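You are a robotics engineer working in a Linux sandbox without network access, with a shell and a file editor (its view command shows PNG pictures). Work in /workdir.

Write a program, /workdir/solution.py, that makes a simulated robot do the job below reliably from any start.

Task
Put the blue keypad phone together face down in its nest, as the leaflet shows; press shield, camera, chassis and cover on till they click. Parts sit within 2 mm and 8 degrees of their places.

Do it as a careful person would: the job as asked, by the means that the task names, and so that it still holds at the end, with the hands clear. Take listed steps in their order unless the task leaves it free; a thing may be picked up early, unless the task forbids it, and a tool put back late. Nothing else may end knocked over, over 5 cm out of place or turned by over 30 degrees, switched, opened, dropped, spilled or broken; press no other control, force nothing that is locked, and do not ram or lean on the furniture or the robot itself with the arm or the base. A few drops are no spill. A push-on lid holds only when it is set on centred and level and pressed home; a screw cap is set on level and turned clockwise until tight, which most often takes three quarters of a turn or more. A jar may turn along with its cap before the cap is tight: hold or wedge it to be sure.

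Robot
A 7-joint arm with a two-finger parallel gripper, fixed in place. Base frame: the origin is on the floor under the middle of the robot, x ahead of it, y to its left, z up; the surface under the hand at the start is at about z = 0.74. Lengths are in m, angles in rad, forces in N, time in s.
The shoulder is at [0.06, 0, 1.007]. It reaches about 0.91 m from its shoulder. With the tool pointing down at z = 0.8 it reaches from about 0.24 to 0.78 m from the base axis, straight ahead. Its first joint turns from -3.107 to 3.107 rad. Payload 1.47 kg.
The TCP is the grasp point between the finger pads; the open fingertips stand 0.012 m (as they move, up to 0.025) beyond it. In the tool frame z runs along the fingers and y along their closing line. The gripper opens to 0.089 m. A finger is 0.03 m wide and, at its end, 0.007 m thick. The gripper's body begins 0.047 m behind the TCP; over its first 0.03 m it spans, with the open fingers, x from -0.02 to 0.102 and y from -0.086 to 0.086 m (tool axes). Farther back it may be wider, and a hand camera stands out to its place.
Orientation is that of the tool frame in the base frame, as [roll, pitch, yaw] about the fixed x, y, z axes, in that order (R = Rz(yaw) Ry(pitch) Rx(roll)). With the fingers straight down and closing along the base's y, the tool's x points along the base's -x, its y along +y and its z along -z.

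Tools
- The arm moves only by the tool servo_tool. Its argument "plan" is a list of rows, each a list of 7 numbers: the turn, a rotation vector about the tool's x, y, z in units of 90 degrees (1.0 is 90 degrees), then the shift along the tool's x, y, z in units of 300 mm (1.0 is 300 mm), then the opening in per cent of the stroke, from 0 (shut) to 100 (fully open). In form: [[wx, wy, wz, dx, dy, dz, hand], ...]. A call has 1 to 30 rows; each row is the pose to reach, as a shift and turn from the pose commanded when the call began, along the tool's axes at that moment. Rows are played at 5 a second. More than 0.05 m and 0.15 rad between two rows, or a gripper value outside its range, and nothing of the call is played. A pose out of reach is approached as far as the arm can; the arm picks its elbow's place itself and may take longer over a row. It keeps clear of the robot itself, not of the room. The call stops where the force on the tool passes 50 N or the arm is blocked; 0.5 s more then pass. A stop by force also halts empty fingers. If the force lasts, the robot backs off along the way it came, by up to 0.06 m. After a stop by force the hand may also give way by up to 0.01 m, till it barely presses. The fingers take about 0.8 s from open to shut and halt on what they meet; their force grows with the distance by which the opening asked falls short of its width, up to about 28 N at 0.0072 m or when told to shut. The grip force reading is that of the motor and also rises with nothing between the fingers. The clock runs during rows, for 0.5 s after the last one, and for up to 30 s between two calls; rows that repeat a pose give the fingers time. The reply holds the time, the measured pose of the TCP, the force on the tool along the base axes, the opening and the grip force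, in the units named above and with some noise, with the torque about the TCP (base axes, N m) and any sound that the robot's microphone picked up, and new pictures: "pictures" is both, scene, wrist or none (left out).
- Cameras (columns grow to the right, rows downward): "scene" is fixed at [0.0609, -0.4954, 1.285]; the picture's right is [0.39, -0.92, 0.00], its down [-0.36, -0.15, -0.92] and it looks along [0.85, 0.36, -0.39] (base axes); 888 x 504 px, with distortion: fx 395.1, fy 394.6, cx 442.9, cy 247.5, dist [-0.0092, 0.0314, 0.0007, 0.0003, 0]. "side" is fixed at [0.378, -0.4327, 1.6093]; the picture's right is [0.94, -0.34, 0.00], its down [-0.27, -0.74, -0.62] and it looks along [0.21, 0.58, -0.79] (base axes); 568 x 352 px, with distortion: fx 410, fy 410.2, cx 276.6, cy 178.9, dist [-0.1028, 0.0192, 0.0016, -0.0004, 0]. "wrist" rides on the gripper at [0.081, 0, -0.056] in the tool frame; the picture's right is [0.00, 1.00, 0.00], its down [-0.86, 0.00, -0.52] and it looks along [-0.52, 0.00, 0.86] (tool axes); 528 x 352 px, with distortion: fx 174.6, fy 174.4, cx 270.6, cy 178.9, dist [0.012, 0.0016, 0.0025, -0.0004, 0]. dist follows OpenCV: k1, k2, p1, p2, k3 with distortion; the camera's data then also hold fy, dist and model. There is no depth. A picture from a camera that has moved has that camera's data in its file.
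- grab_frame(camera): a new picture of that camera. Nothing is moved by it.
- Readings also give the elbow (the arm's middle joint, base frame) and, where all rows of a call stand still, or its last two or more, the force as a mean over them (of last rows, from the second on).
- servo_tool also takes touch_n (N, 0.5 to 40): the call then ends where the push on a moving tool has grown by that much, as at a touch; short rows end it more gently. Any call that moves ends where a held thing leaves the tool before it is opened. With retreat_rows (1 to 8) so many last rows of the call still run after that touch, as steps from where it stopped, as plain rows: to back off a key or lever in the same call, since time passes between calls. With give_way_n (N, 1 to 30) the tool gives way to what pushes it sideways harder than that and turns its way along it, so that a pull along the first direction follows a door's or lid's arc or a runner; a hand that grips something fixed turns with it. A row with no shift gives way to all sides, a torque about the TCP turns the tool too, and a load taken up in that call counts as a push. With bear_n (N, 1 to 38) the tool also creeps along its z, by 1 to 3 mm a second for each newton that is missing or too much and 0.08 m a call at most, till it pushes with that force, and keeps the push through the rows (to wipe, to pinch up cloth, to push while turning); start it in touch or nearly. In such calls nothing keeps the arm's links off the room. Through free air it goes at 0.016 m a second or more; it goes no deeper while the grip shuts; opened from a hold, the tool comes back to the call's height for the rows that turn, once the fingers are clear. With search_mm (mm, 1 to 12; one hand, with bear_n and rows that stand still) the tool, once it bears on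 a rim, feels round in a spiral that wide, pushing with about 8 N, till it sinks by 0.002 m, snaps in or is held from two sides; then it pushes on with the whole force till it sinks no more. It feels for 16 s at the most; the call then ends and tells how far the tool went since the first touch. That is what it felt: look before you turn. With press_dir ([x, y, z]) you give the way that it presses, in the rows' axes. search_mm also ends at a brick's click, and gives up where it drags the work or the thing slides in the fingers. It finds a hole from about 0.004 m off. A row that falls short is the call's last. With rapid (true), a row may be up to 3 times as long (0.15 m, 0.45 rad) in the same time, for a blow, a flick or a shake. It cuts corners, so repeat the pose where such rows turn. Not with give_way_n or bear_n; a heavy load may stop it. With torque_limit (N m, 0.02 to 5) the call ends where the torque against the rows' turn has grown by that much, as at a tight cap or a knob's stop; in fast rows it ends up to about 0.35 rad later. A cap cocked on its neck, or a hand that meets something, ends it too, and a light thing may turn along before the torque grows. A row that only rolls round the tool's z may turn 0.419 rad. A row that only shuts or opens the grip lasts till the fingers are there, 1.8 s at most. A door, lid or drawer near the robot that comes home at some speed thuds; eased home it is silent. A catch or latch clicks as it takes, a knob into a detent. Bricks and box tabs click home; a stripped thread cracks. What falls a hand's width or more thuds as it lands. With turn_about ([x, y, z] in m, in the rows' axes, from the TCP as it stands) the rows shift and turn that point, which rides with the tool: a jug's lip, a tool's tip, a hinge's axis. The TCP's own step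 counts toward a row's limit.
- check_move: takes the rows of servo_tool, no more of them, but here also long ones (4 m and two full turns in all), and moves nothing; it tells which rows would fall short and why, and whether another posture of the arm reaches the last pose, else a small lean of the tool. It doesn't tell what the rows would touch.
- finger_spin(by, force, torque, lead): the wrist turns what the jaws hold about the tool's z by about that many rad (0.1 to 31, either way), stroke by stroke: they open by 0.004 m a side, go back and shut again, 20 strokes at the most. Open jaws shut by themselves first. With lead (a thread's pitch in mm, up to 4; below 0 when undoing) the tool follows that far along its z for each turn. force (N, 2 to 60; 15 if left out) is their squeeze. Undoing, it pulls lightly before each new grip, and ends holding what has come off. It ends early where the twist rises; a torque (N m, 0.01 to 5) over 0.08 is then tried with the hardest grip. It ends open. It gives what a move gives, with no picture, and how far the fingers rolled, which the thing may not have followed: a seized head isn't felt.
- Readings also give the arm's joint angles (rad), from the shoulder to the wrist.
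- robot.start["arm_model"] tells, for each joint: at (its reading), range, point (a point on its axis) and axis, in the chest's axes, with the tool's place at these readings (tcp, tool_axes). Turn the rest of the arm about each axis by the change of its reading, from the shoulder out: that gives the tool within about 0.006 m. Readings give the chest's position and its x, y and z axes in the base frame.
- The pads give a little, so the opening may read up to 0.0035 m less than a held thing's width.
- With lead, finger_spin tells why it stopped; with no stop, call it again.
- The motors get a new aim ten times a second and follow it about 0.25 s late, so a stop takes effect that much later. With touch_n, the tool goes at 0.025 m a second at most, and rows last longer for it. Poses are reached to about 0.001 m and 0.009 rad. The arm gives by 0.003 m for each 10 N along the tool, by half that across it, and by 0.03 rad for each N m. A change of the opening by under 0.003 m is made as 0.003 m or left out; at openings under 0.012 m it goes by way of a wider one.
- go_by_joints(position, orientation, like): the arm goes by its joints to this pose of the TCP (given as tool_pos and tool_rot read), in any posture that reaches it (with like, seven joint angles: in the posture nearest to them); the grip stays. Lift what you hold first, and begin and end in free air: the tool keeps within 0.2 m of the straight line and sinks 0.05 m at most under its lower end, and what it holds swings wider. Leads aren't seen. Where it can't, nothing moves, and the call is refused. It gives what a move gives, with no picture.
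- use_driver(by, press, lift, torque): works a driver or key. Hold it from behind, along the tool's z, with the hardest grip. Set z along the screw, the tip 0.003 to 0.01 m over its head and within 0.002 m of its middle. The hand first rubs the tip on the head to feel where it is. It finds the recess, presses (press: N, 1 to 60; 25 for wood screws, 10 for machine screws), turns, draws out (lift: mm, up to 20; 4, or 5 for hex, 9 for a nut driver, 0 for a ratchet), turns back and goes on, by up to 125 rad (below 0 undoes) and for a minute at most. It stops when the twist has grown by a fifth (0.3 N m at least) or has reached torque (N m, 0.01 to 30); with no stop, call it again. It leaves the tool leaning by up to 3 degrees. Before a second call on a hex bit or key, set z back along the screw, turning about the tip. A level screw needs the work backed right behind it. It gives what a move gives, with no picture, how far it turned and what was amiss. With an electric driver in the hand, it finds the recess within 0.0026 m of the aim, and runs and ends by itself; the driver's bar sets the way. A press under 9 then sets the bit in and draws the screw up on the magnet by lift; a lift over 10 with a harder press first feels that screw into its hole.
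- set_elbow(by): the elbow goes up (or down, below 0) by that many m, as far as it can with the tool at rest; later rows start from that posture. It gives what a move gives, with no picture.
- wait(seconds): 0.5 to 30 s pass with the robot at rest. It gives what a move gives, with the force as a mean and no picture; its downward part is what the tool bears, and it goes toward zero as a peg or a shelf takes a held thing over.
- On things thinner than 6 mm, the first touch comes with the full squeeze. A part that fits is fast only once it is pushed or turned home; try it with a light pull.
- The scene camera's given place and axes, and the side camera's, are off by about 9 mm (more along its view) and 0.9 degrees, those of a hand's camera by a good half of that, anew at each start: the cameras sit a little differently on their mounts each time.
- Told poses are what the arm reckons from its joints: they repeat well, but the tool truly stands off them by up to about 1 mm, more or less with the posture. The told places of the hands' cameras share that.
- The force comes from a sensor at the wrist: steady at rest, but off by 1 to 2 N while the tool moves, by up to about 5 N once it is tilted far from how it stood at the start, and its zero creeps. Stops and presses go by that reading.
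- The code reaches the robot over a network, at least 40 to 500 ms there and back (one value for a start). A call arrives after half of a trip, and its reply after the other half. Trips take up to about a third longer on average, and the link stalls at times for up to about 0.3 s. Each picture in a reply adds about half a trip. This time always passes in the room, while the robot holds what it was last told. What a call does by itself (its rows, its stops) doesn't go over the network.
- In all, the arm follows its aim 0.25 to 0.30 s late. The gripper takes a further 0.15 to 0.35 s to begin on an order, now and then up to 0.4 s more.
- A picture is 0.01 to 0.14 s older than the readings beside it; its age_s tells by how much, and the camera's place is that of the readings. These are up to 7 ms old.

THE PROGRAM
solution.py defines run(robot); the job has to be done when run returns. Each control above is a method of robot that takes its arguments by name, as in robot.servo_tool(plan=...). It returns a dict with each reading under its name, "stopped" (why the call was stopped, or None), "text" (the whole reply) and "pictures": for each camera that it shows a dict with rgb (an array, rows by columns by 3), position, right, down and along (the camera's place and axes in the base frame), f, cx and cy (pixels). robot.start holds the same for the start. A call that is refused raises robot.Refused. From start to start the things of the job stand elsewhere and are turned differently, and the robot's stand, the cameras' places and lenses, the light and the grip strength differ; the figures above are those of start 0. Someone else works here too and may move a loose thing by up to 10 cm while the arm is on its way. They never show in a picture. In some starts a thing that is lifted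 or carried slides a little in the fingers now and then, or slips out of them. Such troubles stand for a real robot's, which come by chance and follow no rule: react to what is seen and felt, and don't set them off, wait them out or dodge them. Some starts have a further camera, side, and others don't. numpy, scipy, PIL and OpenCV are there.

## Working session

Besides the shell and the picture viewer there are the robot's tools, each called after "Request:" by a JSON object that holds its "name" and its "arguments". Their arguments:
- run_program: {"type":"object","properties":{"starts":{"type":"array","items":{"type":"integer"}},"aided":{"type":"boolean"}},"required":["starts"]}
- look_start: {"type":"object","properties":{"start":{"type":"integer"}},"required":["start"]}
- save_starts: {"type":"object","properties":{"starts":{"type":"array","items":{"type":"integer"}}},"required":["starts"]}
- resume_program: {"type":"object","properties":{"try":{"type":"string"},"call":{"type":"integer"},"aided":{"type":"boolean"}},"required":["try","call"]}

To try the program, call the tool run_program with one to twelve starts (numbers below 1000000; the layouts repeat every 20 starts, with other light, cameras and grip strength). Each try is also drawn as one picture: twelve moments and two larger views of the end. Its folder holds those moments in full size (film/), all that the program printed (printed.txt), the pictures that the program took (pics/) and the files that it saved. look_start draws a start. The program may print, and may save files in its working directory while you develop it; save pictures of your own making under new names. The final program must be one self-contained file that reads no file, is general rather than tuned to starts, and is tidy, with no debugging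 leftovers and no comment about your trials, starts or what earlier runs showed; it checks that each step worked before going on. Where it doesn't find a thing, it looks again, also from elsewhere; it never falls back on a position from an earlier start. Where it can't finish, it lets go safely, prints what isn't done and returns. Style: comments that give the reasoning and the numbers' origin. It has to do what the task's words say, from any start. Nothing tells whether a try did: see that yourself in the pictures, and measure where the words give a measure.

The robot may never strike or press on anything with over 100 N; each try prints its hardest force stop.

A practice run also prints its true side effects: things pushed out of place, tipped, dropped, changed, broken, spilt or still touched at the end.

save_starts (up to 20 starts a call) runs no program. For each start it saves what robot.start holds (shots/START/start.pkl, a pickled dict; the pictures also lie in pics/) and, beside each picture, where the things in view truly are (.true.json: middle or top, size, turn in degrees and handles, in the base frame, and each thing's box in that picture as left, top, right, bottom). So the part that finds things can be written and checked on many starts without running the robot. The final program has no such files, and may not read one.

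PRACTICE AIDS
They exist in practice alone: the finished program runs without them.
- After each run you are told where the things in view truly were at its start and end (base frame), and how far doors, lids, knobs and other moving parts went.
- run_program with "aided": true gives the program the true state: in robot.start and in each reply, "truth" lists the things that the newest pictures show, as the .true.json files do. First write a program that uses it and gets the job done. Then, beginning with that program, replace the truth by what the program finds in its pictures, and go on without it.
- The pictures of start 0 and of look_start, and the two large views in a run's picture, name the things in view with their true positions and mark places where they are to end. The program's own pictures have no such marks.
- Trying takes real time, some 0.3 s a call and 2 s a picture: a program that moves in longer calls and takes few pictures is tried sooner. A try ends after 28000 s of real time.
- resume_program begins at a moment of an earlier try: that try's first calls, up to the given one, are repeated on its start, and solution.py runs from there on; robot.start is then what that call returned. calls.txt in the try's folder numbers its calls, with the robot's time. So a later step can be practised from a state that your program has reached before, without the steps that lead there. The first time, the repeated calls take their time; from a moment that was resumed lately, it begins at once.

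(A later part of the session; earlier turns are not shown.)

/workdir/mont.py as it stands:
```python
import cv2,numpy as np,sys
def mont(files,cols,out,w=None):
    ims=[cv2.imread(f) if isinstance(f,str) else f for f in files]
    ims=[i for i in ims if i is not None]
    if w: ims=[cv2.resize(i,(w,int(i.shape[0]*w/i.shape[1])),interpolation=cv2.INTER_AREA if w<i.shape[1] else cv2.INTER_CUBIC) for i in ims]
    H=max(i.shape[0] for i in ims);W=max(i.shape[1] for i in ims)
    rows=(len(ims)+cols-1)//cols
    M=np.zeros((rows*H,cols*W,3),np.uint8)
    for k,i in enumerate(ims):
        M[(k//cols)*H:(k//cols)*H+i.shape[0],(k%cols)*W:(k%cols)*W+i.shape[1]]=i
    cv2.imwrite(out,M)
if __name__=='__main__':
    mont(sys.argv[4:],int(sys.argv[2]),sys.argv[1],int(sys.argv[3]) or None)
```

```bash
cd /workdir && cat src/d_vision.py
```

```text
# ---------------------------------------------------------------------------------------------
# Seeing: draw a thing into a picture, and move it till drawing and picture agree
# ---------------------------------------------------------------------------------------------

FINE = 4            # drawings are made this much finer than the picture, then averaged down
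LENS_BLUR = 0.7     # px; how soft an edge is in the hand camera's pictures

# How far a fit may stray from its first guess (mm and rad, along the thing's own axes).
FLAT = (10, 10, 0.01, 1e-4, 1e-4, 0.3)      # lies level at a known height
LEVEL = (10, 10, 10, 1e-4, 1e-4, 0.3)       # lies level
FREE = (10, 10, 10, 0.2, 0.2, 0.3)

Fit = namedtuple('Fit', 'pose score seen info')


class View:
    """A picture, freed of lens distortion, with the camera's pose and the pixels it can trust."""

    def __init__(self, picture):
        self.K = np.array([[picture['f'], 0, picture['cx']],
                           [0, picture.get('fy', picture['f']), picture['cy']], [0, 0, 1.0]])
        h, w = picture['rgb'].shape[:2]
        u, v = cv2.initUndistortRectifyMap(self.K, np.array(picture.get('dist', [0.0] * 5), float),
                                           None, self.K, (w, h), cv2.CV_32FC1)
        self.rgb = cv2.remap(picture['rgb'].astype(np.float32), u, v, cv2.INTER_CUBIC,
                             borderMode=cv2.BORDER_REPLICATE)
        self.clear = ((u > 1) & (u < w - 2) & (v > 1) & (v < h - 2)).astype(np.uint8)
        axes = np.array([picture['right'], picture['down'], picture['along']], float).T
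        self.told = pose(*(1000 * np.array(picture['position'], float)))
        self.told[:3, :3] = Rotation.from_matrix(axes).as_matrix()
        self.camera = self.told

    def project(self, T, points):
        """Pixels of points given in the frame T; what is behind the lens lands far outside."""
        q = apply(inv(self.camera) @ T, points)
        return (q[:, :2] / np.maximum(q[:, 2:], 5.0)) * self.K.diagonal()[:2] + self.K[:2, 2]

    def hide(self, T, corners):
        """Distrust the pixels that a convex body covers."""
        hull = cv2.convexHull(np.round(self.project(T, corners) * 16).astype(np.int32))
        cv2.fillConvexPoly(self.clear, hull, 0, shift=4)

    def plan(self, T, size, scale):
        """The picture as a map of the plane z = 0 of T, `scale` mm a pixel, and its valid part."""
        w, h = (int(round(s / scale)) for s in size)
        to_plane = np.array([[scale, 0, -scale * (w - 1) / 2], [0, -scale, scale * (h - 1) / 2],
                             [0, 0, 0], [0, 0, 1]])
        H = self.K @ (inv(self.camera) @ T)[:3] @ to_plane
        flags = cv2.INTER_LINEAR | cv2.WARP_INVERSE_MAP
        ahead = H[2, 0] * np.arange(w) + H[2, 1] * np.arange(h)[:, None] + H[2, 2] > 0
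        valid = cv2.warpPerspective(self.clear * 255, H, (w, h), flags=flags) > 250
        return cv2.warpPerspective(self.rgb, H, (w, h), flags=flags), valid & ahead


def draw(view, things, box):
    """Paints things [(solids, pose)] from the bottom up into the pixel box (u0, v0, u1, v1).

    Gives a fine image of face numbers, and for each number (thing's index, colour, height).
    Going up slab by slab hides what is hidden, as the camera is above all of them.
    """
    u0, v0, u1, v1 = box
    image = np.zeros(((v1 - v0) * FINE, (u1 - u0) * FINE), np.uint8)
    faces = {None: 0}
    eyes = [apply(inv(T), view.camera[:3, 3])[:2] for _, T in things]

    def pixels(T, outline, z):
        uv = view.project(T, np.c_[outline, np.full(len(outline), z)])
        return np.round(((uv - (u0, v0) + 0.5) * FINE - 0.5) * 16).astype(np.int32)

    def number(*face):
        return faces.setdefault(face, len(faces))

    solids = [(i, T, s) for i, (group, T) in enumerate(things) for s in group]
    levels = sorted({round(T[2, 3] + z, 1) for _, T, s in solids for z in (s.z0, s.z1)})
    for below, level in zip([-np.inf] + levels, levels):
        tops = []
        for i, T, s in solids:
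            foot, head = round(T[2, 3] + s.z0, 1), round(T[2, 3] + s.z1, 1)
            if foot <= below and level <= head:
                za, zb = s.z0 + below - foot, s.z1 + level - head
                for o, side in zip(s.outlines, s.sides):
                    edge, sight = np.roll(o, -1, 0) - o, eyes[i] - o
                    facing = edge[:, 1] * sight[:, 0] > edge[:, 0] * sight[:, 1]
                    a, b = pixels(T, o, za), pixels(T, o, zb)
                    n = number(i, side, (s.z0 + s.z1) / 2)
                    for quad in np.stack([a, np.roll(a, -1, 0), np.roll(b, -1, 0), b], 1)[facing]:
                        cv2.fillConvexPoly(image, quad, n, shift=4)
            if head == level:
                tops.append(([pixels(T, o, s.z1) for o in s.outlines], number(i, s.top, s.z1)))
        for outlines, n in tops:
            cv2.fillPoly(image, outlines, n, shift=4)
    return image, list(faces)[1:]


def blur(image, sigma):
    return cv2.GaussianBlur(image, (0, 0), sigma).reshape(image.shape)


def corners_of(solids):
    return np.vstack([np.c_[s.outlines[0], np.full(len(s.outlines[0]), z)]
                      for s in solids for z in (s.z0, s.z1)])


def compare(view, solids, T, ground, others, sigma):
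    """Compares a picture with the drawing of a thing before the colour `ground`, among `others`.

    Light and colour cast are unknown, so each face's colour is fitted, and only edges are compared
    (a band-pass at `sigma` px), which leaves out soft shadows. Gives the normal equations for a
    better pose, the edges' correlation under the drawing's own colours, and the share in view.
    """
    corners = corners_of(solids)
    uv = view.project(T, corners)
    size, margin = view.clear.shape[::-1], int(3 * sigma + 5)
    u0, v0 = np.clip(uv.min(0) - margin, 0, size).astype(int)
    u1, v1 = np.clip(uv.max(0) + margin, 0, size).astype(int)
    unseen = np.zeros((6, 6)), np.zeros(6), 0.0, 0.0
    if min(u1 - u0, v1 - v0) < 2 * margin:
        return unseen
    fine, faces = draw(view, [(solids, T), *others], (u0, v0, u1, v1))

    def share(numbers):
        table = np.zeros(256, np.uint8)
        table[numbers] = 255
        small = cv2.resize(cv2.LUT(fine, table), (u1 - u0, v1 - v0), interpolation=cv2.INTER_AREA)
        return small.astype(np.float32) / 255

    paints = {ground: [0]}
    for n, (_, colour, _) in enumerate(faces, 1):
        paints.setdefault(colour, []).append(n)
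    own = share([n for n, face in enumerate(faces, 1) if face[0] == 0]) > 0
    clear = view.clear[v0:v1, u0:u1].astype(np.float32)
    reach = 2 * int(1.5 * sigma + 2) + 1
    near = (cv2.dilate(own.astype(np.uint8), np.ones((reach, reach))) > 0) & (clear > 0)
    if near.sum() < 40:
        return unseen
    weights = [blur(clear, s)[..., None] + 1e-4 for s in (sigma, 2 * sigma + 1.5)]

    def edges(image):
        image = image * clear[..., None]
        return blur(image, sigma) / weights[0] - blur(image, 2 * sigma + 1.5) / weights[1]

    picture = view.rgb[v0:v1, u0:u1]
    shares = blur(np.dstack([share(numbers) for numbers in paints.values()]), LENS_BLUR)
    drawn = np.array(list(paints), np.float32)
    drawn *= picture[near].mean(0) / (shares[near] @ drawn).mean(0)
    basis = edges(shares)
    A, b = basis[near], edges(picture)[near]
    expected = A @ drawn
    # Far from the right pose, free colours could fit by swapping light and dark, so the coarse
    # steps keep close to the drawing's own.
    stiff = np.diag(0.1 / sigma + max(sigma - 1, 0) * np.square(A).sum(0))
    colours = drawn + np.linalg.solve(A.T @ A + stiff, A.T @ (b - expected))
    model = basis @ colours.astype(np.float32)
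    error = b - model[near]

    # How each pixel's point on the thing moves in the picture with each of the six freedoms.
    heights = np.full(256, -99, np.float32)
    heights[1:len(faces) + 1] = [z if i == 0 else -99 for i, _, z in faces]
    height = heights[fine[FINE // 2::FINE, FINE // 2::FINE]]
    height = np.maximum(cv2.dilate(height, np.ones((3, 3))), corners[:, 2].min())[near]
    v, u = np.nonzero(near)
    rays = np.c_[u + u0, v + v0, np.ones(len(u))] @ inv(view.K).T
    eye = inv(T) @ view.camera
    depth = (height - eye[2, 3]) / (rays @ eye[2, :3])
    points = apply(eye, rays * depth[:, None])
    du, dv = (np.gradient(model, axis=k)[near] * view.K[1 - k, 1 - k] for k in (1, 0))
    slope = np.stack([du, dv, -du * rays[:, :1] - dv * rays[:, 1:2]], -1) @ eye[:3, :3].T
    slope /= -depth[:, None, None]
    J = np.concatenate([slope, np.cross(points[:, None], slope)], -1).reshape(-1, 6)

    # Large errors are edges that the drawing lacks, and count less. Neighbouring pixels and the
    # three colours share their errors, about ten to one.
    miss = np.linalg.norm(error, axis=1)
    trust = np.repeat(1 / (1 + (miss / (4 * np.median(miss) + 1e-3)) ** 2), 3)
    trust /= 10 * np.mean(miss ** 2) + 1e-3
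    score = (expected * b).sum() / np.sqrt((expected ** 2).sum() * (b ** 2).sum() + 1e-9)
    hull = cv2.convexHull((uv - (u0, v0)).astype(np.float32))
    inside = cv2.fillConvexPoly(np.zeros_like(clear), hull.astype(np.int32), 1)
    seen = min(1.0, (inside * clear).sum() / cv2.contourArea(hull))
    return J.T @ (J * trust[:, None]), J.T @ (trust * error.ravel()), float(score), float(seen)


def fit(views, solids, guess, ground, others=(), spread=FLAT, coarse=2.5):
    """Refines a pose in all views at once; makes good an error of about twice `coarse` px."""
    T, prior, corners = guess, np.diag(1 / np.square(spread)), corners_of(solids[:1])
    for sigma in [s for s in (7.0, 4.0, 2.5, 1.5) if s <= coarse] + [0.7]:
        for _ in range(6):
            H, g, scores, seen = zip(*(compare(view, solids, T, ground, others, sigma) for view in views))
            step = twist(np.linalg.solve(sum(H) + prior, sum(g) + prior @ untwist(inv(T) @ guess)))
            T = T @ step
            if np.abs(apply(step, corners) - corners).max() < 0.05 * sigma ** 1.5:
                break
    return Fit(T, np.dot(scores, seen) / (sum(seen) + 1e-9), max(seen), sum(H))


def search(view, solids, ground, around, radius, turn=np.pi, count=3):
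    """The likeliest poses of a thing within `radius` mm and `turn` rad of the pose `around`.

    The thing's plan is slid over the picture's plan, both in the logarithm of brightness: there
    light and colour cast drop out, and the contrast of an edge can be matched too.
    """
    corners = corners_of(solids)
    half, top = np.linalg.norm(corners[:, :2], axis=1).max(), max(s.z1 for s in solids)
    scale = max(half / 22, 0.7)
    n = int(half / scale) + 4
    side = 2 * (n + int(radius / scale)) + 1
    plan, valid = view.plan(around @ pose(z=top), (side * scale,) * 2, scale / 2)
    plan, valid = (cv2.resize(a.astype(np.float32), (side, side), interpolation=cv2.INTER_AREA)
                   for a in (plan, valid))
    if not valid.any():
        return []

    def edges(image, weight):
        image = np.log(np.maximum(image, 0) + 0.1 * image[weight > 0].mean()) * weight[..., None]
        sharp, soft = (blur(image, s) / (blur(weight, s)[..., None] + 1e-4) for s in (1, 3))
        band = (sharp - soft) * weight[..., None]
        return band - 0.5 * band.mean(2, keepdims=True)     # shadows change brightness, not hue

    plan = edges(plan, valid)
    energy = np.square(plan).sum(2)
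    found = []
    for yaw in np.linspace(-turn, turn, 2 * int(turn * half / scale / 3) + 1) if turn else [0.0]:
        image = np.full(((2 * n + 1) * FINE,) * 2 + (3,), ground, np.float32)
        for s in sorted(solids, key=lambda s: s.z1):
            outlines = [(o @ pose(yaw=yaw)[:2, :2].T * (1, -1) / scale + n + 0.5) * FINE - 0.5
                        for o in s.outlines]
            cv2.fillPoly(image, [np.round(16 * o).astype(np.int32) for o in outlines], s.top, shift=4)
        image = cv2.resize(image, (2 * n + 1,) * 2, interpolation=cv2.INTER_AREA)
        area = cv2.dilate((np.abs(image - ground).sum(2) > 1).astype(np.float32), np.ones((5, 5)))
        pattern = edges(image, np.ones_like(area)) * area[..., None]
        match = 2 * cv2.matchTemplate(plan, pattern, cv2.TM_CCORR) / (
            cv2.matchTemplate(energy, area, cv2.TM_CCORR) + np.square(pattern).sum())
        for _ in range(count):
            _, best, _, (u, v) = cv2.minMaxLoc(match)
            cv2.circle(match, (u, v), n // 2, -1, -1)
            x, y = (np.array([u, v]) + n - side // 2) * (scale, -scale)
            found.append((best, x, y, yaw))
    chosen = []
    for best, x, y, yaw in sorted(found, reverse=True):
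        if all(np.hypot(x - a, y - b) > half / 2 or abs(wrap(yaw - c)) > 0.6 for _, a, b, c in chosen):
            chosen.append((best, x, y, yaw))
    return [(best, around @ pose(x, y, 0, yaw)) for best, x, y, yaw in chosen[:count]]
```

```bash
cd /workdir && cat src/c_parts.py
```

```text
# The makers' sizes and prints, in mm, measured in rectified close-ups. A part's frame sits in the
# middle of its underside, y toward the phone's top end. Colours are as seen in white light.
MAT, TABLE = (125, 125, 125), (75, 105, 125)
BLACK, RED, GOLD, STEEL = (45, 45, 45), (175, 60, 50), (190, 160, 105), (165, 165, 150)
BLUE, GREEN, CREAM, WHITE = (65, 95, 145), (50, 95, 65), (190, 185, 165), (205, 205, 195)
CORNERS = [(1, 1), (-1, 1), (-1, -1), (1, -1)]


def fence(w, h, x, y):
    """The low wall that rings a seat on the board."""
    return prism(rect(w + 1.4, h + 1.4, x, y), 1, 2.3, (52, 55, 52), (32, 32, 32), [rect(w, h, x, y)])


def corner_walls(w, h, y, length, thick, z0, z1, top, side):
    """Eight short walls at the corners of a seat of w by h."""
    walls = [(length, thick, (w - length) / 2, (h + thick) / 2),
             (thick, length, (w + thick) / 2, (h - length) / 2)]
    return [prism(rect(a, b, i * dx, y + j * dy), z0, z1, top, side)
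            for i, j in CORNERS for a, b, dx, dy in walls]


def key_mat(length, rows, colour, arrow_y):
    return [prism(rect(42, length, r=2), 2.8, 4, colour), flat(arrow(4, 4, -6.2, arrow_y), 4, RED),
            *[flat(disc(3.2, x, y), 4, (55, 55, 55)) for x in (-12.5, 0, 12.5) for y in rows]]


NEST = [prism(rect(95.3, 167.4), -13.5, -8.6, (130, 135, 135), (70, 75, 75)),
        flat(arrow(18, 12, 0, 69.3), -8.6, RED),
        *[flat(disc(6.8, 39.9 * i, 76 * j), -6.6, STEEL) for i, j in CORNERS],
        prism(rect(63.7, 129.6), -8.6, -0.3, CREAM, (130, 125, 110)),
        *corner_walls(55.8, 121.7, 0, 22.5, 3.5, -0.3, 3.6, (191, 186, 166), (130, 125, 110))]

SHELL_INSIDE = rect(49.2, 115.4, r=5.8)
KEY_HOLES = [rect(38.6, 12.5, 0, -5.5, 1), rect(38.6, 36.3, 0, -33, 1)]
DECK, WELL = rect(51.1, 117.7, r=7.2), rect(36, 52.6, 0, -9.2)
WINDOWS = [rect(28.3, 19.1, 0, -9.6), rect(13.2, 5.8, 0, 10.8)]
DRAWINGS = {
    'shell': [prism(rect(54, 120, r=8), 0, 2.8, BLUE, (66, 95, 145), [SHELL_INSIDE]),
              prism(rect(50.6, 116.6, r=6.5), 2.8, 5.8, BLUE, (66, 95, 145), [SHELL_INSIDE]),
              prism(SHELL_INSIDE, 0, 1.2, (55, 55, 55), None, KEY_HOLES),
              *[flat(hole, 0.2, (105, 105, 100)) for hole in KEY_HOLES],
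              flat(rect(38.4, 38.3, 0, 25, 0.7), 1.2, (135, 150, 148)),
              flat(rect(11.8, 3.8, 0, 51.3), 1.2, (125, 120, 108))],
    'menu pad': key_mat(15, [0], (115, 170, 115), 1.7),
    'number pad': key_mat(39, [-14.55, -4.85, 4.85, 14.55], WHITE, 14.5),
    'earpiece': [prism(rect(16, 7), 0, 3, BLACK), flat(rect(6.3, 4.2, r=0.7), 3, (145, 145, 135)),
                 flat(rect(2.1, 2.8, -5.5), 3, GOLD), flat(rect(2.1, 2.8, 5.5), 3, GOLD)],
    'screen': [prism(rect(41, 41), 0, 3, (190, 190, 180)), flat(arrow(6.4, 6, 0, 12), 3, RED),
               flat(rect(20, 11, 0, -14.4), 3, (200, 140, 50))],
    'board': [prism(rect(48, 113.6, r=5.5), 0, 1, GREEN),
              fence(11.5, 11.5, -15.1, 47.3), fence(10.5, 10.5, 0, 47.3),
              fence(11.5, 9.5, 15.1, 47.3), fence(23.4, 16.5, 0, -46.3),
              flat(rect(28.6, 14.6, 0, 27.2), 1, (45, 78, 55)), flat(rect(23, 16, 0, -46.3), 1, (45, 78, 55)),
              flat(rect(8.1, 8.1, 0, 47.3), 1, BLACK), flat(rect(9.3, 9.3, -6.7, 27.3), 1, BLACK),
              flat(rect(8, 6.9, 6.4, 27.3), 1, BLACK), flat(rect(25, 14.7, 0, -9), 1, BLACK),
              *[flat(rect(2.4, 3.4, x, y), 1, GOLD) for x in (-5.5, -0.8, 3.95) for y in (-6.2, -11.85)],
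              prism(rect(11.2, 3.8, 0, 11.1), 1, 2.5, BLACK),
              *[flat(rect(2, 3.2, x, 11.1), 2.5, GOLD) for x in (-3.45, 0, 3.45)],
              *corner_walls(31.4, 17.4, 27.2, 5, 0.6, 1, 2.3, STEEL, STEEL),
              *corner_walls(26.5, 16.6, -9, 5, 0.6, 1, 2.6, STEEL, STEEL)],
    'camera': [prism(rect(9, 9), 0, 5, (58, 56, 58), (30, 30, 30)), flat(disc(6.4), 5, (60, 60, 68)),
               flat(disc(3.1), 5, (75, 85, 115))],
    'shield': [prism(rect(30, 16), 0, 3, STEEL),
               *[flat(disc(1.3, x, y), 3, BLACK) for x in (-8.9, 0, 8.9) for y in (-3.9, 3.9)]],
    'motor': [prism(disc(10), 0, 4, (150, 148, 135)), flat(disc(7.6), 4, RED)],
    'torch': [prism(rect(10, 8), 0, 5, WHITE), flat(disc(5), 5, (165, 165, 150)),
              flat(disc(3), 5, (205, 185, 75))],
    'SIM': [prism(rect(25, 15), 0, 1, (225, 190, 50)), flat(rect(11, 4.4), 1, (150, 125, 35)),
            flat(np.array([[8.4, -7.2], [12.2, -7.2], [12.2, -3.4]]), 1, BLACK)],
    'speaker': [prism(rect(22, 15), 0, 4, BLACK), flat(rect(18.4, 11.3, r=5), 4, STEEL),
                flat(rect(14.8, 7.7, r=3.6), 4, (190, 125, 65))],
    'chassis': [prism(rect(53.7, 120, r=8), 0, 5.9, (150, 150, 145), (150, 150, 145), [DECK]),
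                prism(DECK, 4.6, 7.5, (60, 60, 60), (60, 60, 60), [WELL]),
                prism(WELL, 3.8, 4.6, (50, 50, 50), None, WINDOWS),
                flat(WELL, 0.1, (70, 70, 70)),
                flat(rect(29.4, 11.6, 0, 26.2), 7.5, (230, 230, 215)),
                flat(rect(22, 6.5, 0, 26.2), 7.5, (165, 165, 155)),
                flat(rect(6.7, 6.7, 0, 47), 7.5, (25, 25, 25)),
                flat(rect(6.7, 5.8, 15.1, 47), 7.5, (25, 25, 25))],
    'battery': [prism(rect(34, 50), 0, 5, (195, 195, 188), (110, 110, 110)),
                flat(rect(33.4, 9.9, 0, 19.85), 5, (62, 112, 102)),
                *[flat(rect(2.4, 4.5, x, 21.6), 5, GOLD) for x in (-3.7, 0, 3.7)],
                flat(rect(20.6, 4.7, 0, -17.7), 5, (115, 115, 110))],
    'cover': [prism(rect(53.8, 119.8, r=8.3), 1, 6, (58, 90, 145)),
              flat(rect(27.5, 12.5, 6.45, 46.9, 1.2), 6, (38, 38, 36)),
              flat(disc(6.4, 0, 46.9), 6, (58, 65, 82)), flat(disc(5.5, 14.8, 46.9), 6, (225, 218, 165)),
              *[flat(rect(17, 1.2, 0, y), 6, (70, 75, 90)) for y in (-43.4, -45.8, -48.2)]],
}
```

```bash
cd /workdir && sed -n 172,250p src/g_job.py; cat build.py; cat z_dev.py; cat st.py; cat ed.py
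```

```text
            if score > 0.25:
                f = fit([view], solids, T, *self.scene(name, T), spread_for(name, FLAT))
                found.append(((score + f.score * f.seen) / 2, name, f.pose))
        return found

    def scan(self, name, views, level, yaw, turn):
        """Matches anywhere in the pictures. Only what lies on the phone can be in the nest."""
        ground, found = {ON_TABLE: TABLE, ON_PHONE: GREEN}.get(level, MAT), []
        for view in views:
            around = pose(*view.camera[:2, 3], self.nest[2, 3] + level, yaw)
            found += self.matches(name, view, around, 1.2 * (view.camera[2, 3] - around[2, 3]), turn, ground)
        return [m for m in found if covers(NEST, self.nest, m[2]) == (level == ON_PHONE)]

    def survey(self, height):
        """Finds the loose parts on their rests. The likeliest match claims its place first, so a
        detail of one part is not taken for another. Gives the pictures."""
        views, spots = self.look_round(STATION, height), {}
        found = [m for name in PARTS if name not in self.placed for m in
                 self.scan(name, views, REST, yaw_of(self.nest) + (Q if name == 'cover' else 0), 0.5)]
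        for likeness, name, T in sorted(found, key=lambda m: -m[0]):
            if likeness > 0.48 and name not in spots and is_free(name, T, spots):
                spots[name] = T
                log('  spot', name, likeness, apply(inv(self.nest), T[:3, 3])[:2], T, truth(name), 'next', max([0] + [m[0] for m in found if m[1] == name and distance(m[2], T) > 10]))
        # The round motor is taken to lie like its neighbour.
        if 'motor' in spots:
            spots['motor'][:3, :3] = spots.get('torch', self.nest)[:3, :3]
        self.spots.update(spots)
        # The leaflet stands at least 70 mm behind the last row of parts.
        self.back = max([self.back] + [(inv(self.nest) @ T)[1, 3] + 70 for T in spots.values()])
        return views

    def strays(self, name, views):
        """The three likeliest places of a part that has left its rest, turned any way."""
        others = {n: T for n, T in self.spots.items() if n not in self.placed}
        found = [m for level in (REST, ON_MAT, ON_TABLE, ON_PHONE)
                 for m in self.scan(name, views, level, yaw_of(self.spots[name]), np.pi)]
        places = []
        for likeness, _, T in sorted(found, key=lambda m: -m[0]):
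            if likeness > 0.4 and is_free(name, T, others) and all(distance(T, P) > 8 for P in places):
                places.append(T)
                log('  stray', name, likeness, apply(inv(self.nest), T[:3, 3]), T, truth(name))
        return places[:3]

    def guesses(self, name):
        """Where to look for a part: where it was, round that, and then all over the station."""
        yield self.spots[name]
        x, y = np.clip((inv(self.nest) @ self.spots[name])[:2, 3], (-300, -300), (400, self.back - 50))
        yield from self.strays(name, self.look_round([(x, y + 20)], 60))
        for height in (42, 110):
            views = self.survey(height) + self.look_round([(0, 80), (0, -100)], height)
            yield self.spots[name]
            yield from self.strays(name, views)

    def locate(self, name):
        """The part's pose, and a picture from over it."""
        for T in self.guesses(name):
            x, y = (inv(self.nest) @ T)[:2, 3]
            if not (-370 < x < 430 and y < self.back - 40):
                continue
            view = self.top_view(name, T, self.plan_grip(name, T), min(STROKE, PARTS[name].size[0] + 14))
            found = self.matches(name, view, T, 12, 0.3, self.scene(name, T)[0])
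            likeness, _, T = max(found, key=lambda m: m[0], default=(0, name, T))
            log('==', name, likeness, T, truth(name))
            show(f'{name}_a', [view], [(DRAWINGS[name], T)])
            if likeness > 0.52:
                self.spots[name] = T
                return T, view
        raise Unfinished(f'the {name} is not in sight')

    def seat_view(self, name, grip, opening=None):
        """Over the phone's bare lower end the picture would hold too little to go by, so it is
        taken no farther down than 20 mm from the middle."""
        return self.top_view(name, self.seat, grip, opening, -20 - PARTS[name].seat[1])

    def follow(self, name, view, extra=()):
        """Follows the phone, which shifts in its nest, and then sets the seat by its carrier alone.
        That last fit has less to go by, so it is held close and not kept."""
        carrier = PARTS[name].carrier
        if carrier == 'nest':
import glob,sys,re
fs=sorted(glob.glob('/workdir/src/[a-y]_*.py'))
text='\n\n'.join(open(f).read().strip('\n')+'\n' for f in fs)
if sys.argv[1:]:
    text+=''.join('\n'+open('/workdir/'+a).read() for a in sys.argv[1:])
else:
    text=''.join(l for l in text.splitlines(True) if not re.match(r'\s*(log|show)\(',l))
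open('/workdir/solution.py','w').write(text)
compile(text,'s','exec');print('built',len(text.splitlines()),'lines',sys.argv[1:])
import pickle,time
np.set_printoptions(linewidth=250,suppress=True,precision=2,legacy='1.25')
def fmt(a):
    if isinstance(a,np.ndarray) and a.shape==(4,4):
        return '[%.2f %.2f %.2f %.2f°]'%(*a[:3,3],np.degrees(yaw_of(a)))
    if isinstance(a,(float,np.floating)): return '%.2f'%a
    if isinstance(a,tuple): return '('+' '.join(map(fmt,a))+')'
    return str(a)
NC=[0]
LOGF=open('log.txt','w')
def log(*a): print('#%d'%NC[0],*map(fmt,a),file=LOGF,flush=True)
def D(A,B): return untwist(inv(A)@B)*[1,1,1,57.3,57.3,57.3]
NAMES={'shell':'blue front shell','number pad':'white number pad','menu pad':'green menu pad','screen':'small screen module','earpiece':'black earpiece','board':'long green board','camera':'square camera','shield':'steel board shield','motor':'coin motor','torch':'white torch module','SIM':'yellow sim card','speaker':'ringer speaker','chassis':'rear chassis','battery':'small grey battery','cover':'blue battery cover'}
TRUTH={}
def truth(n):
    t=TRUTH.get(NAMES[n])
    return '' if t is None else 'TRUE %s yaw %s tilt %s z %s'%([round(1000*c) for c in t['centre'][:2]],t.get('yaw'),t.get('tilt'),[round(1000*c) for c in t.get('foot_top_z',[])])
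def sounds(r):
    return [l for l in r['text'].split('\n') if not l.split(':')[0] in ('time','tool_pos','tool_rot','contact_force','moment','opening','grip_force','joint angles','elbow','chest position','chest axes','mean force','stops so far',"joints allow a turn about the tool's z of",'truth') and len(l)<300]
def show(tag,views,things):
    ims=[]
    for v in views:
        uv=v.project(things[0][1],corners_of(things[0][0]));h,w=v.clear.shape
        u0,v0=np.clip(uv.min(0)-22,0,(w,h)).astype(int);u1,v1=np.clip(uv.max(0)+22,0,(w,h)).astype(int)
        if min(u1-u0,v1-v0)<8: continue
        fine,_=draw(v,things,(u0,v0,u1,v1))
        im=cv2.resize(v.rgb[v0:v1,u0:u1],None,fx=FINE,fy=FINE,interpolation=cv2.INTER_CUBIC)
        im=(255*np.clip(im/255*1.2,0,1)**0.65).astype(np.uint8)[:,:,::-1].copy()
        e=(fine!=np.roll(fine,1,0))|(fine!=np.roll(fine,1,1));im[e]=im[e]//2+np.array((127,0,127),np.uint8)
        c=cv2.resize(v.clear[v0:v1,u0:u1],None,fx=FINE,fy=FINE,interpolation=cv2.INTER_NEAREST);im[(c!=np.roll(c,1,0))|(c!=np.roll(c,1,1))]=(0,255,255)
        ims.append(im)
    for k,im in enumerate(ims): cv2.imwrite('ov_%03d_%s%d.jpg'%(NC[0],tag.replace(' ','-'),k),im,[1,92])
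_read=Arm.read
def read(self,reply):
    _read(self,reply)
    if reply['stopped'] and 'as was asked' not in str(reply['stopped']): log('STOP',reply['stopped'])
Arm.read=read
VIEWS=[]
_look=Arm.look
def look(self,*a,**k):
    v=_look(self,*a,**k)
    VIEWS.append(dict(call=NC[0],pic={**LAST[0],'rgb':cv2.imencode('.png',LAST[0]['rgb'])[1]},tool=v.tool,X=self.mount_error,opening=self.opening,args=(a,k),mount=self.mount))
    return v
Arm.look=look
LAST=[None]
JOB=[None];SEEN={};NOW=[None]
def monitor(ts):
    j=JOB[0]
    if j is None: return
    by={t['name']:t for t in ts}
    sh=TRUTH.get(NAMES['shell'])
    for n,full in NAMES.items():
        t=by.get(full)
        if t is None or n==NOW[0] and j.load: continue
        p=np.array(t['centre'])*1000
        if n in j.placed and n!='shell':
            if NAMES['shell'] not in by: continue
            p=apply(inv(pose(*(np.array(sh['centre'][:2])*1000),754,np.radians(sh['yaw']))),p);key=n+'*'
        else: key=n
        cur=np.r_[p,t.get('tilt',0)]
        if key in SEEN and np.abs(cur-SEEN[key]).max()>1.8 and n!=NOW[0]: log('  !! MOVED',key,SEEN[key],'->',cur);SEEN[key]=cur
        if key not in SEEN or n==NOW[0]: SEEN[key]=cur
class Spy:
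    def __init__(s,r): s._r=r; s.start=r.start; s.Refused=r.Refused
    def __getattr__(s,n):
        f=getattr(s._r,n)
        def g(**k):
            NC[0]+=1; o=f(**k)
            if n=='grab_frame': LAST[0]=o['pictures'][k['camera']]
            if n!='grab_frame' and [l for l in sounds(o) if not l.startswith('stopped')]: log('   TEXT',[l for l in sounds(o) if not l.startswith('stopped')])
            for t in o.get('truth') or []: TRUTH[t['name']]=t
            if n=='grab_frame': monitor(o.get('truth') or [])
            return o
        return g
_install=Assembly.install
STATES={}
def install(self,name):
    a=self.arm
    STATES[name]=dict(call=NC[0],job={k:pickle.loads(pickle.dumps(v)) for k,v in self.__dict__.items() if k!='arm'},arm={k:getattr(a,k) for k in ('aim','asked','mount','mount_error')})
    log('#### INSTALL',name,'t=%d cpu=%d'%(a.reply.get('time',0),time.process_time()),[l for l in a.reply['text'].split('\n') if l.startswith('joint angles')],D(a.aim,a.tool))
    JOB[0]=self;NOW[0]=name
    return _install(self,name)
Assembly.install=install
_run=run
def run(robot):
    try: _run(Spy(robot))
    finally: log('END',' '.join('%s%s'%(k,v.round().astype(int).tolist()) for k,v in SEEN.items() if k[-1]=='*').replace(' ',''));pickle.dump(VIEWS,open('views.pkl','wb'));pickle.dump(STATES,open('states.pkl','wb'))
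import re,sys,glob,numpy as np
from collections import defaultdict
A=defaultdict(lambda:defaultdict(list))
for d in sorted(sum([glob.glob(f'runs/{a}*') for a in sys.argv[1:]],[])):
    name=None;ev=[];mx=0
    for l in open(d+'/log.txt'):
        m=re.search(r'INSTALL (.*) t=',l)
        if m: name=m.group(1)
        m=re.search(r'spot (.*?) (\d\.\d\d) .* next (\S+)',l)
        if m: A[m.group(1)]['spot'].append(float(m.group(2)));A[m.group(1)]['next'].append(float(m.group(3)))
        m=re.search(r'== (.*?) (\d\S*) ',l)
        if m: A[name]['close'].append(float(m.group(2)))
        m=re.search(r'located (\S+) (\S+)',l)
        if m: A[name]['slant'].append(float(m.group(2)))
        m=re.search(r'RESULT (\S+) \[.*?\] (\S+)',l)
        if m: A[name]['seat'].append(float(m.group(1)));A[name]['off'].append(float(m.group(2)))
        m=re.search(r'PAT (\S+) (\S+)',l)
        if m: A[name]['pat'].append(float(m.group(1))-float(m.group(2)))
        m=re.search(r'whole (\S+)',l)
        if m: A[name]['whole'].append(float(m.group(1)))
        m=re.search(r'press (\d+) ',l)
        if m: F=int(m.group(1))
        if 'CLICK' in l: A[name]['F'].append(F)
        m=re.search(r'(before release).*TRUE \[(-?\d+), (-?\d+)\] yaw (\S+) tilt (\S+) z \[(\d+), (\d+)\] \[(\S+) (\S+) (\S+) (\S+)°',l)
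        if m:
            x,y,yaw,tilt,z0,z1,X,Y,Z,W=map(float,m.groups()[1:])
            if max(abs(x-X),abs(y-Y),abs(z0-Z))>2: ev.append('SLIDE %s (%.0f %.0f %.0f t%d)'%(name,x-X,y-Y,z0-Z,tilt))
        if ('!!' in l and 'MOVED' not in l) or 'STOP' in l or 'hover False' in l or 'CLICK False' in l or ('MOVED' in l and '*' not in l): ev.append('%s:%s'%(name,' '.join(l.split())[:60]))
    print(d[5:],*ev,sep=' | ')
for n,a in A.items():
    print('%-10s'%n,'spot>=%.2f next<=%.2f close>=%.2f slant>=%.2f seat>=%.2f whole>=%.2f off %.2f/%.2f pat %.2f..%.2f'%(min(a['spot']),max(a['next']),min(a['close']),min(a['slant']),min(a['seat']),min(a['whole'] or [0]),np.median(a['off']),max(a['off']),min(a['pat']),max(a['pat'])),sorted(a['F']) or '')
def sub(p,a,b):
    p='/workdir/src/'+p
    s=open(p).read();assert s.count(a)==1,(p,a,s.count(a));open(p,'w').write(s.replace(a,b))
```

```bash
cd /workdir && python st.py 019 020 021 | cut -c1-420; cat dev2.py | head -70; cat sm.sh
```

```text
019_start36 | earpiece:#141 !! slide | battery:#481 !! ground -7.72
019_start39 | board:#239 !! rub [-0.14 -2.02 0. ] -0.75
020_start40 | chassis:#436 !! rub [-2.48 0.75 0. ] 0.21
020_start41
020_start45 | number pad:#133 !! rub [2.23 0.1 0. ] 1.27 | cover:#520 !! rub [ 0.52 -1.76 0. ] 1.11 | cover:#529 !! rub [ 0.89 -1.81 0. ] 1.25 | cover:#538 !! rub [-0.97 -1.87 0. ] 1.59
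020_start46 | SLIDE menu pad (-0 -2 -1 t1) | SLIDE torch (1 -2 -1 t1)
020_start47
020_start48 | board:#207 !! rub [-0.81 1.6 0. ] 1.03
020_start49 | board:#225 !! rub [-1.54 2.12 0. ] -0.09 | chassis:#458 !! rub [-3.38 0.46 0. ] 0.03
020_start50 | chassis:#416 !! rub [-2.41 0.3 0. ] 0.06
021_start62 | board:#209 !! rub [-0.61 -1.67 0. ] -1.00
021_start63 | number pad:#133 !! rub [-0.9 -0.75 0. ] 1.57 | cover:#503 STOP stopped in row 14: the held thing left the tool; t | cover:#503 !! Hitch stopped in row 14: the held thing left the too
021_start64 | motor:#275 !! ground -6.36 | cover:#472 !! rub [ 1.73 -2.06 0. ] 2.32 | cover:#481 !! rub [ 1.65 -3.5 0. ] 3.98 | cover:#490 !! rub [ 1.97 -3.15 0. ] 4.06 | cover:#499 !! rub [ 1.81 -2.91 0. ] 2.81 | cover:#501 !! Hitch the cover does not go home
021_start71 | battery:#456 !! rub [1.66 0.33 0. ] -0.39 | battery:#465 !! rub [1.47 0.6 0. ] -0.43 | battery:#475 !! rub [1.42 0.65 0. ] -0.52 | cover:#511 !! rub [-0.5 -1.42 0. ] 0.45 | cover:#521 !! rub [1.33 0.44 0. ] 0.99 | cover:#530 !! rub [-1.12 -1.41 0. ] 0.51 | cover:#539 !! rub [0.82 1.4 0. ] 0.25 | cover:#541 !! Hitch the cover does not go home
021_start72 | board:#209 !! rub [-1.64 -2.25 0. ] -0.63
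021_start73 | board:#216 !! rub [-0.53 1.79 0. ] -0.32
021_start74 | board:#198 !! rub [ 1.65 -0.28 0. ] -0.02 | chassis:#418 !! rub [-3.69 0.02 0. ] -0.79 | chassis:#427 !! rub [-2.64 -0.29 0. ] -0.69
021_start75 | motor:#299 !! ground -6.72 | battery:#475 !! rub [ 1.24 -0.82 0. ] -0.06
021_start77 | board:#211 !! rub [-0.27 -2.2 0. ] -0.58
021_start78 | screen:#174 !! rub [-8.33 -1.17 0. ] -0.19 | camera:#250 STOP stopped in row 5: the arm was blocked; the command | camera:#262 !! rub [-1.14 -0.89 0. ] -0.80 | camera:#273 !! rub [1.4 0.07 0. ] 0.66 | camera:#285 !! rub [-0.76 0.54 0. ] 2.53 | camera:#297 !! rub [ 0.96 -0.88 0. ] -1.42 | camera:#299 !! Hitch the camera does not go home
earpiece   spot>=0.82 next<=0.59 close>=0.79 slant>=0.86 seat>=0.83 whole>=0.77 off 0.85/1.10 pat -0.47..0.72 
camera     spot>=0.51 next<=0.63 close>=0.00 slant>=0.85 seat>=0.43 whole>=0.49 off 0.45/0.80 pat 1.11..5.30 [8, 8, 8, 8, 13, 13, 13, 13, 13, 13, 13, 13, 13, 13, 13, 13, 13, 18, 18]
screen     spot>=0.85 next<=0.38 close>=0.84 slant>=0.84 seat>=0.63 whole>=0.79 off 0.56/7.40 pat -0.50..1.21 
torch      spot>=0.82 next<=0.62 close>=0.80 slant>=0.83 seat>=0.93 whole>=0.46 off 0.40/0.82 pat -0.37..0.13 
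speaker    spot>=0.78 next<=0.47 close>=0.80 slant>=0.87 seat>=0.85 whole>=0.59 off 0.42/0.83 pat -0.32..0.26 
number pad spot>=0.82 next<=0.54 close>=0.86 slant>=0.90 seat>=0.90 whole>=0.66 off 0.51/1.70 pat -0.27..1.31 
chassis    spot>=0.73 next<=0.43 close>=0.77 slant>=0.76 seat>=0.56 whole>=0.67 off 1.24/3.06 pat 1.09..1.45 [23, 23, 23, 23, 23, 23, 28, 28, 28, 28, 28, 28, 28, 28, 28, 28, 28, 33, 33]
board      spot>=0.58 next<=0.39 close>=0.74 slant>=0.59 seat>=0.52 whole>=0.83 off 1.17/2.04 pat -0.56..1.96 
battery    spot>=0.72 next<=0.58 close>=0.73 slant>=0.68 seat>=0.80 whole>=0.47 off 0.43/0.80 pat -0.30..1.19 
shield     spot>=0.63 next<=0.52 close>=0.60 slant>=0.71 seat>=0.79 whole>=0.65 off 0.35/0.65 pat 1.05..1.48 [18, 18, 18, 18, 18, 18, 18, 18, 23, 23, 23, 23, 28, 28, 28, 28, 28, 28, 28]
cover      spot>=0.63 next<=0.38 close>=0.00 slant>=0.50 seat>=0.42 whole>=0.61 off 0.97/6.97 pat -0.45..2.32 [13, 13, 18, 18, 18, 18, 18, 18, 18, 23, 23, 23, 23, 23, 23, 23, 23, 28]
shell      spot>=0.51 next<=0.44 close>=0.00 slant>=0.61 seat>=0.62 whole>=0.00 off 0.33/0.70 pat -0.23..0.44 
SIM        spot>=0.58 next<=0.32 close>=0.76 slant>=0.77 seat>=0.78 whole>=0.58 off 0.43/0.73 pat -0.04..0.27 
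menu pad   spot>=0.59 next<=0.43 close>=0.61 slant>=0.63 seat>=0.92 whole>=0.59 off 0.39/0.80 pat -0.30..0.38 
motor      spot>=0.59 next<=0.52 close>=0.71 slant>=0.26 seat>=0.88 whole>=0.48 off 0.31/0.65 pat -0.30..0.22 
import pickle,glob,sys,time,types
for f in sorted(glob.glob('/workdir/src/[a-y]_*.py')): exec(open(f).read())
from mont import mont
np.set_printoptions(linewidth=200,suppress=True,precision=2,legacy='1.25')
def P(a): return '[%.2f %.2f %.2f %.2f°]'%(*a[:3,3],np.degrees(yaw_of(a)))
def D(A,B): return untwist(inv(A)@B)*[1,1,1,57.3,57.3,57.3]
_c={}
def recs(run):
    if run not in _c: _c[run]={r['call']:r for r in pickle.load(open((glob.glob(f'/workdir/runs/{run}/views.pkl')+glob.glob(f'/workdir/runs/{run}*/views.pkl'))[0],'rb'))}
    return _c[run]
def V(run,call,X=None,**kw):
    r=recs(run)[call]
    if r['pic']['rgb'].ndim<3: r['pic']['rgb']=cv2.imdecode(r['pic']['rgb'],1)
    a=Arm.__new__(Arm); a.robot=types.SimpleNamespace(grab_frame=lambda camera:{'pictures':{'wrist':r['pic']}})
    a.mount=r['mount'];a.mount_error=r['X'] if X is None else X;a.opening=r['opening'];a.tool=r['tool']
    return a.look(*r['args'][0],**{**r['args'][1],**kw})
def overlay(v,things,m=22,z=4,gain=1.2,full=False):
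    uv=v.project(things[0][1],corners_of(things[0][0]));h,w=v.clear.shape
    u0,v0=np.clip(uv.min(0)-m,0,(w,h)).astype(int);u1,v1=np.clip(uv.max(0)+m,0,(w,h)).astype(int)
    if full: u0,v0,u1,v1=0,0,w,h
    fine,_=draw(v,things,(u0,v0,u1,v1))
    im=cv2.resize(v.rgb[v0:v1,u0:u1],None,fx=FINE,fy=FINE,interpolation=cv2.INTER_CUBIC)
    im=(255*np.clip(im/255*gain,0,1)**0.65).astype(np.uint8)[:,:,::-1].copy()
    e=(fine!=np.roll(fine,1,0))|(fine!=np.roll(fine,1,1));im[e]=im[e]//2+np.array((127,0,127),np.uint8)
    c=cv2.resize(v.clear[v0:v1,u0:u1],None,fx=FINE,fy=FINE,interpolation=cv2.INTER_NEAREST);im[(c!=np.roll(c,1,0))|(c!=np.roll(c,1,1))]=(0,255,255)
    return im if z==FINE else cv2.resize(im,None,fx=z/FINE,fy=z/FINE,interpolation=cv2.INTER_AREA)
def gridded(v,T,size,scale=0.15,step=10,gain=1.2,gam=0.6):
    w,h=(int(round(s/scale)) for s in size)
    tp=np.array([[scale,0,-scale*(w-1)/2],[0,-scale,scale*(h-1)/2],[0,0,0],[0,0,1]])
    H=v.K@(inv(v.camera)@T)[:3]@tp
    im=cv2.warpPerspective(v.rgb,H,(w,h),flags=cv2.INTER_CUBIC|cv2.WARP_INVERSE_MAP)
    im=np.clip(255*np.clip(im/255*gain,0,1)**gam,0,255).astype(np.uint8)[:,:,::-1].copy()
    if step:
      for x in np.arange(-200,200,step):
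        for y in np.arange(-200,200,step):
            u,vv=int(round((w-1)/2+x/scale)),int(round((h-1)/2-y/scale))
            if 0<=u<w and 0<=vv<h: cv2.drawMarker(im,(u,vv),(255,0,255) if x or y else (0,255,255),cv2.MARKER_CROSS,5 if x and y else 11)
    return im
def row(ims,out='/tmp/m.png',maxw=1800):
    rows=[[]];x=0
    for i in ims:
        if x+i.shape[1]>maxw and rows[-1]: rows.append([]);x=0
        rows[-1].append(i);x+=i.shape[1]+4
    R=[]
    for r in rows:
        H=max(i.shape[0] for i in r);R.append(np.hstack([cv2.copyMakeBorder(i,0,H-i.shape[0]+4,0,4,0) for i in r]))
    W=max(r.shape[1] for r in R)
    cv2.imwrite(out,np.vstack([cv2.copyMakeBorder(r,0,0,0,W-r.shape[1],0) for r in R]))
def tag(im,t): 
    im=im.copy();cv2.putText(im,t,(3,14),0,0.5,(0,0,0),3);cv2.putText(im,t,(3,14),0,0.5,(0,255,0),1);return im
def log(*a): print(*[P(x) if isinstance(x,np.ndarray) and x.shape==(4,4) else (round(x,2) if isinstance(x,float) else x) for x in a])
def show(*a): pass
def truth(n): return ''
def ST(run,name):
    s=pickle.load(open(f'/workdir/runs/{run}/states.pkl','rb'))[name]
    j=Assembly.__new__(Assembly);j.__dict__.update(s['job']);j.arm=types.SimpleNamespace(**s['arm']);j.call=s['call'];return j
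#!/bin/bash
# condensed log
grep -E 'INSTALL|RESULT|PAT|CLICK|STOP|whole|carrier [0-9]|touch|X \[|Hitch|swung|skew|TEXT|!!' runs/$1/log.txt | grep -v "stops so far" | cut -c1-${2:-130}
```

```bash
cd /workdir && grep -B3 -A4 '!! ground' runs/021_start64/log.txt runs/021_start75/log.txt runs/019_start36/log.txt | cut -c1-260; ls runs/021_start64 | grep -v ov_; sed -n 272,278p runs/021_start64/calls.txt | cut -c1-400
```

```text
runs/021_start64/log.txt-#271 == motor 0.84 [623.76 359.24 752.86 -24.41°] 
runs/021_start64/log.txt-#271 grip motor 0 -7 0.00
runs/021_start64/log.txt-#273   located 0.65 0.48 [ 0.    0.03 -0.56  0.    0.    0.  ] 
runs/021_start64/log.txt:#275   !! ground -6.36
runs/021_start64/log.txt-#277   gripped 9.60 20.40 [ 0.   0.1 -0.3] [-0.2  -0.25 -2.46  0.11]
runs/021_start64/log.txt-#278   in grip  [623.63 358.94 752.86 -24.29°]
runs/021_start64/log.txt-#285   hover [ 0.04  0.16 10.81  0.01] [-0.1 -0.1 -0.4]
runs/021_start64/log.txt-#285   before release [441.09 599.07 769.85 -44.69°] 9.60 20.20
--
runs/021_start75/log.txt-#295 == motor 0.86 [720.56 199.61 752.41 -38.77°] 
runs/021_start75/log.txt-#295 grip motor 0 -7 0.00
runs/021_start75/log.txt-#297   located 0.63 0.43 [ 0.    0.02 -0.37  0.    0.    0.  ] 
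runs/021_start75/log.txt:#299   !! ground -6.72
runs/021_start75/log.txt-#302   gripped 9.70 19.80 [ 0.8  0.3 -0.8] [-0.27 -0.38 -2.52  0.03]
runs/021_start75/log.txt-#303   in grip  [720.21 199.18 752.41 -38.68°]
runs/021_start75/log.txt-#313   hover [ 0.15  0.23 10.39 -0.01] [ 0.2  0.4 -0.6]
runs/021_start75/log.txt-#313   before release [546.36 493.78 768.99 -44.98°] 9.70 20.20
--
runs/019_start36/log.txt-#477 == battery 0.77 [386.18 700.77 753.30 -40.49°] TRUE [387, 700] yaw -40.0 tilt 0 z [753, 758]
runs/019_start36/log.txt-#477 grip battery 0.35 0 0.00
runs/019_start36/log.txt-#479   located 0.77 0.77 [ 0.13 -0.09  0.11  0.    0.    0.12] TRUE [387, 700] yaw -40.0 tilt 0 z [753, 758]
runs/019_start36/log.txt:#481   !! ground -7.72
runs/019_start36/log.txt-#483   gripped 34.10 18.60 [-0.5  1.3  3.1] [ 0.19  0.19 -0.71  0.17]
runs/019_start36/log.txt-#484   in grip TRUE [387, 700] yaw -41.0 tilt 0 z [753, 758] [386.09 700.85 753.30 -40.32°]
runs/019_start36/log.txt-#487   carried 0.75 0.66 [ 0.11 -0.63  0.   -0.   -0.   -0.07] 34.10 17.90 TRUE [412, 471] yaw -45.0 tilt 0 z [795, 801] [412.08 471.55 794.96 -45.16°]
runs/019_start36/log.txt-#489   hover True [ 0.1  -0.05  9.89  0.02] [-0.8  1.   0.6]
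calls.txt
film
film.png
log.txt
pics
printed.txt
solution.py
states.pkl
views.pkl
272 537.7 s servo_tool
273 537.8 s grab_frame
274 540.6 s servo_tool
275 542.5 s servo_tool
276 544.2 s servo_tool
277 546.5 s servo_tool
278 546.7 s grab_frame
```

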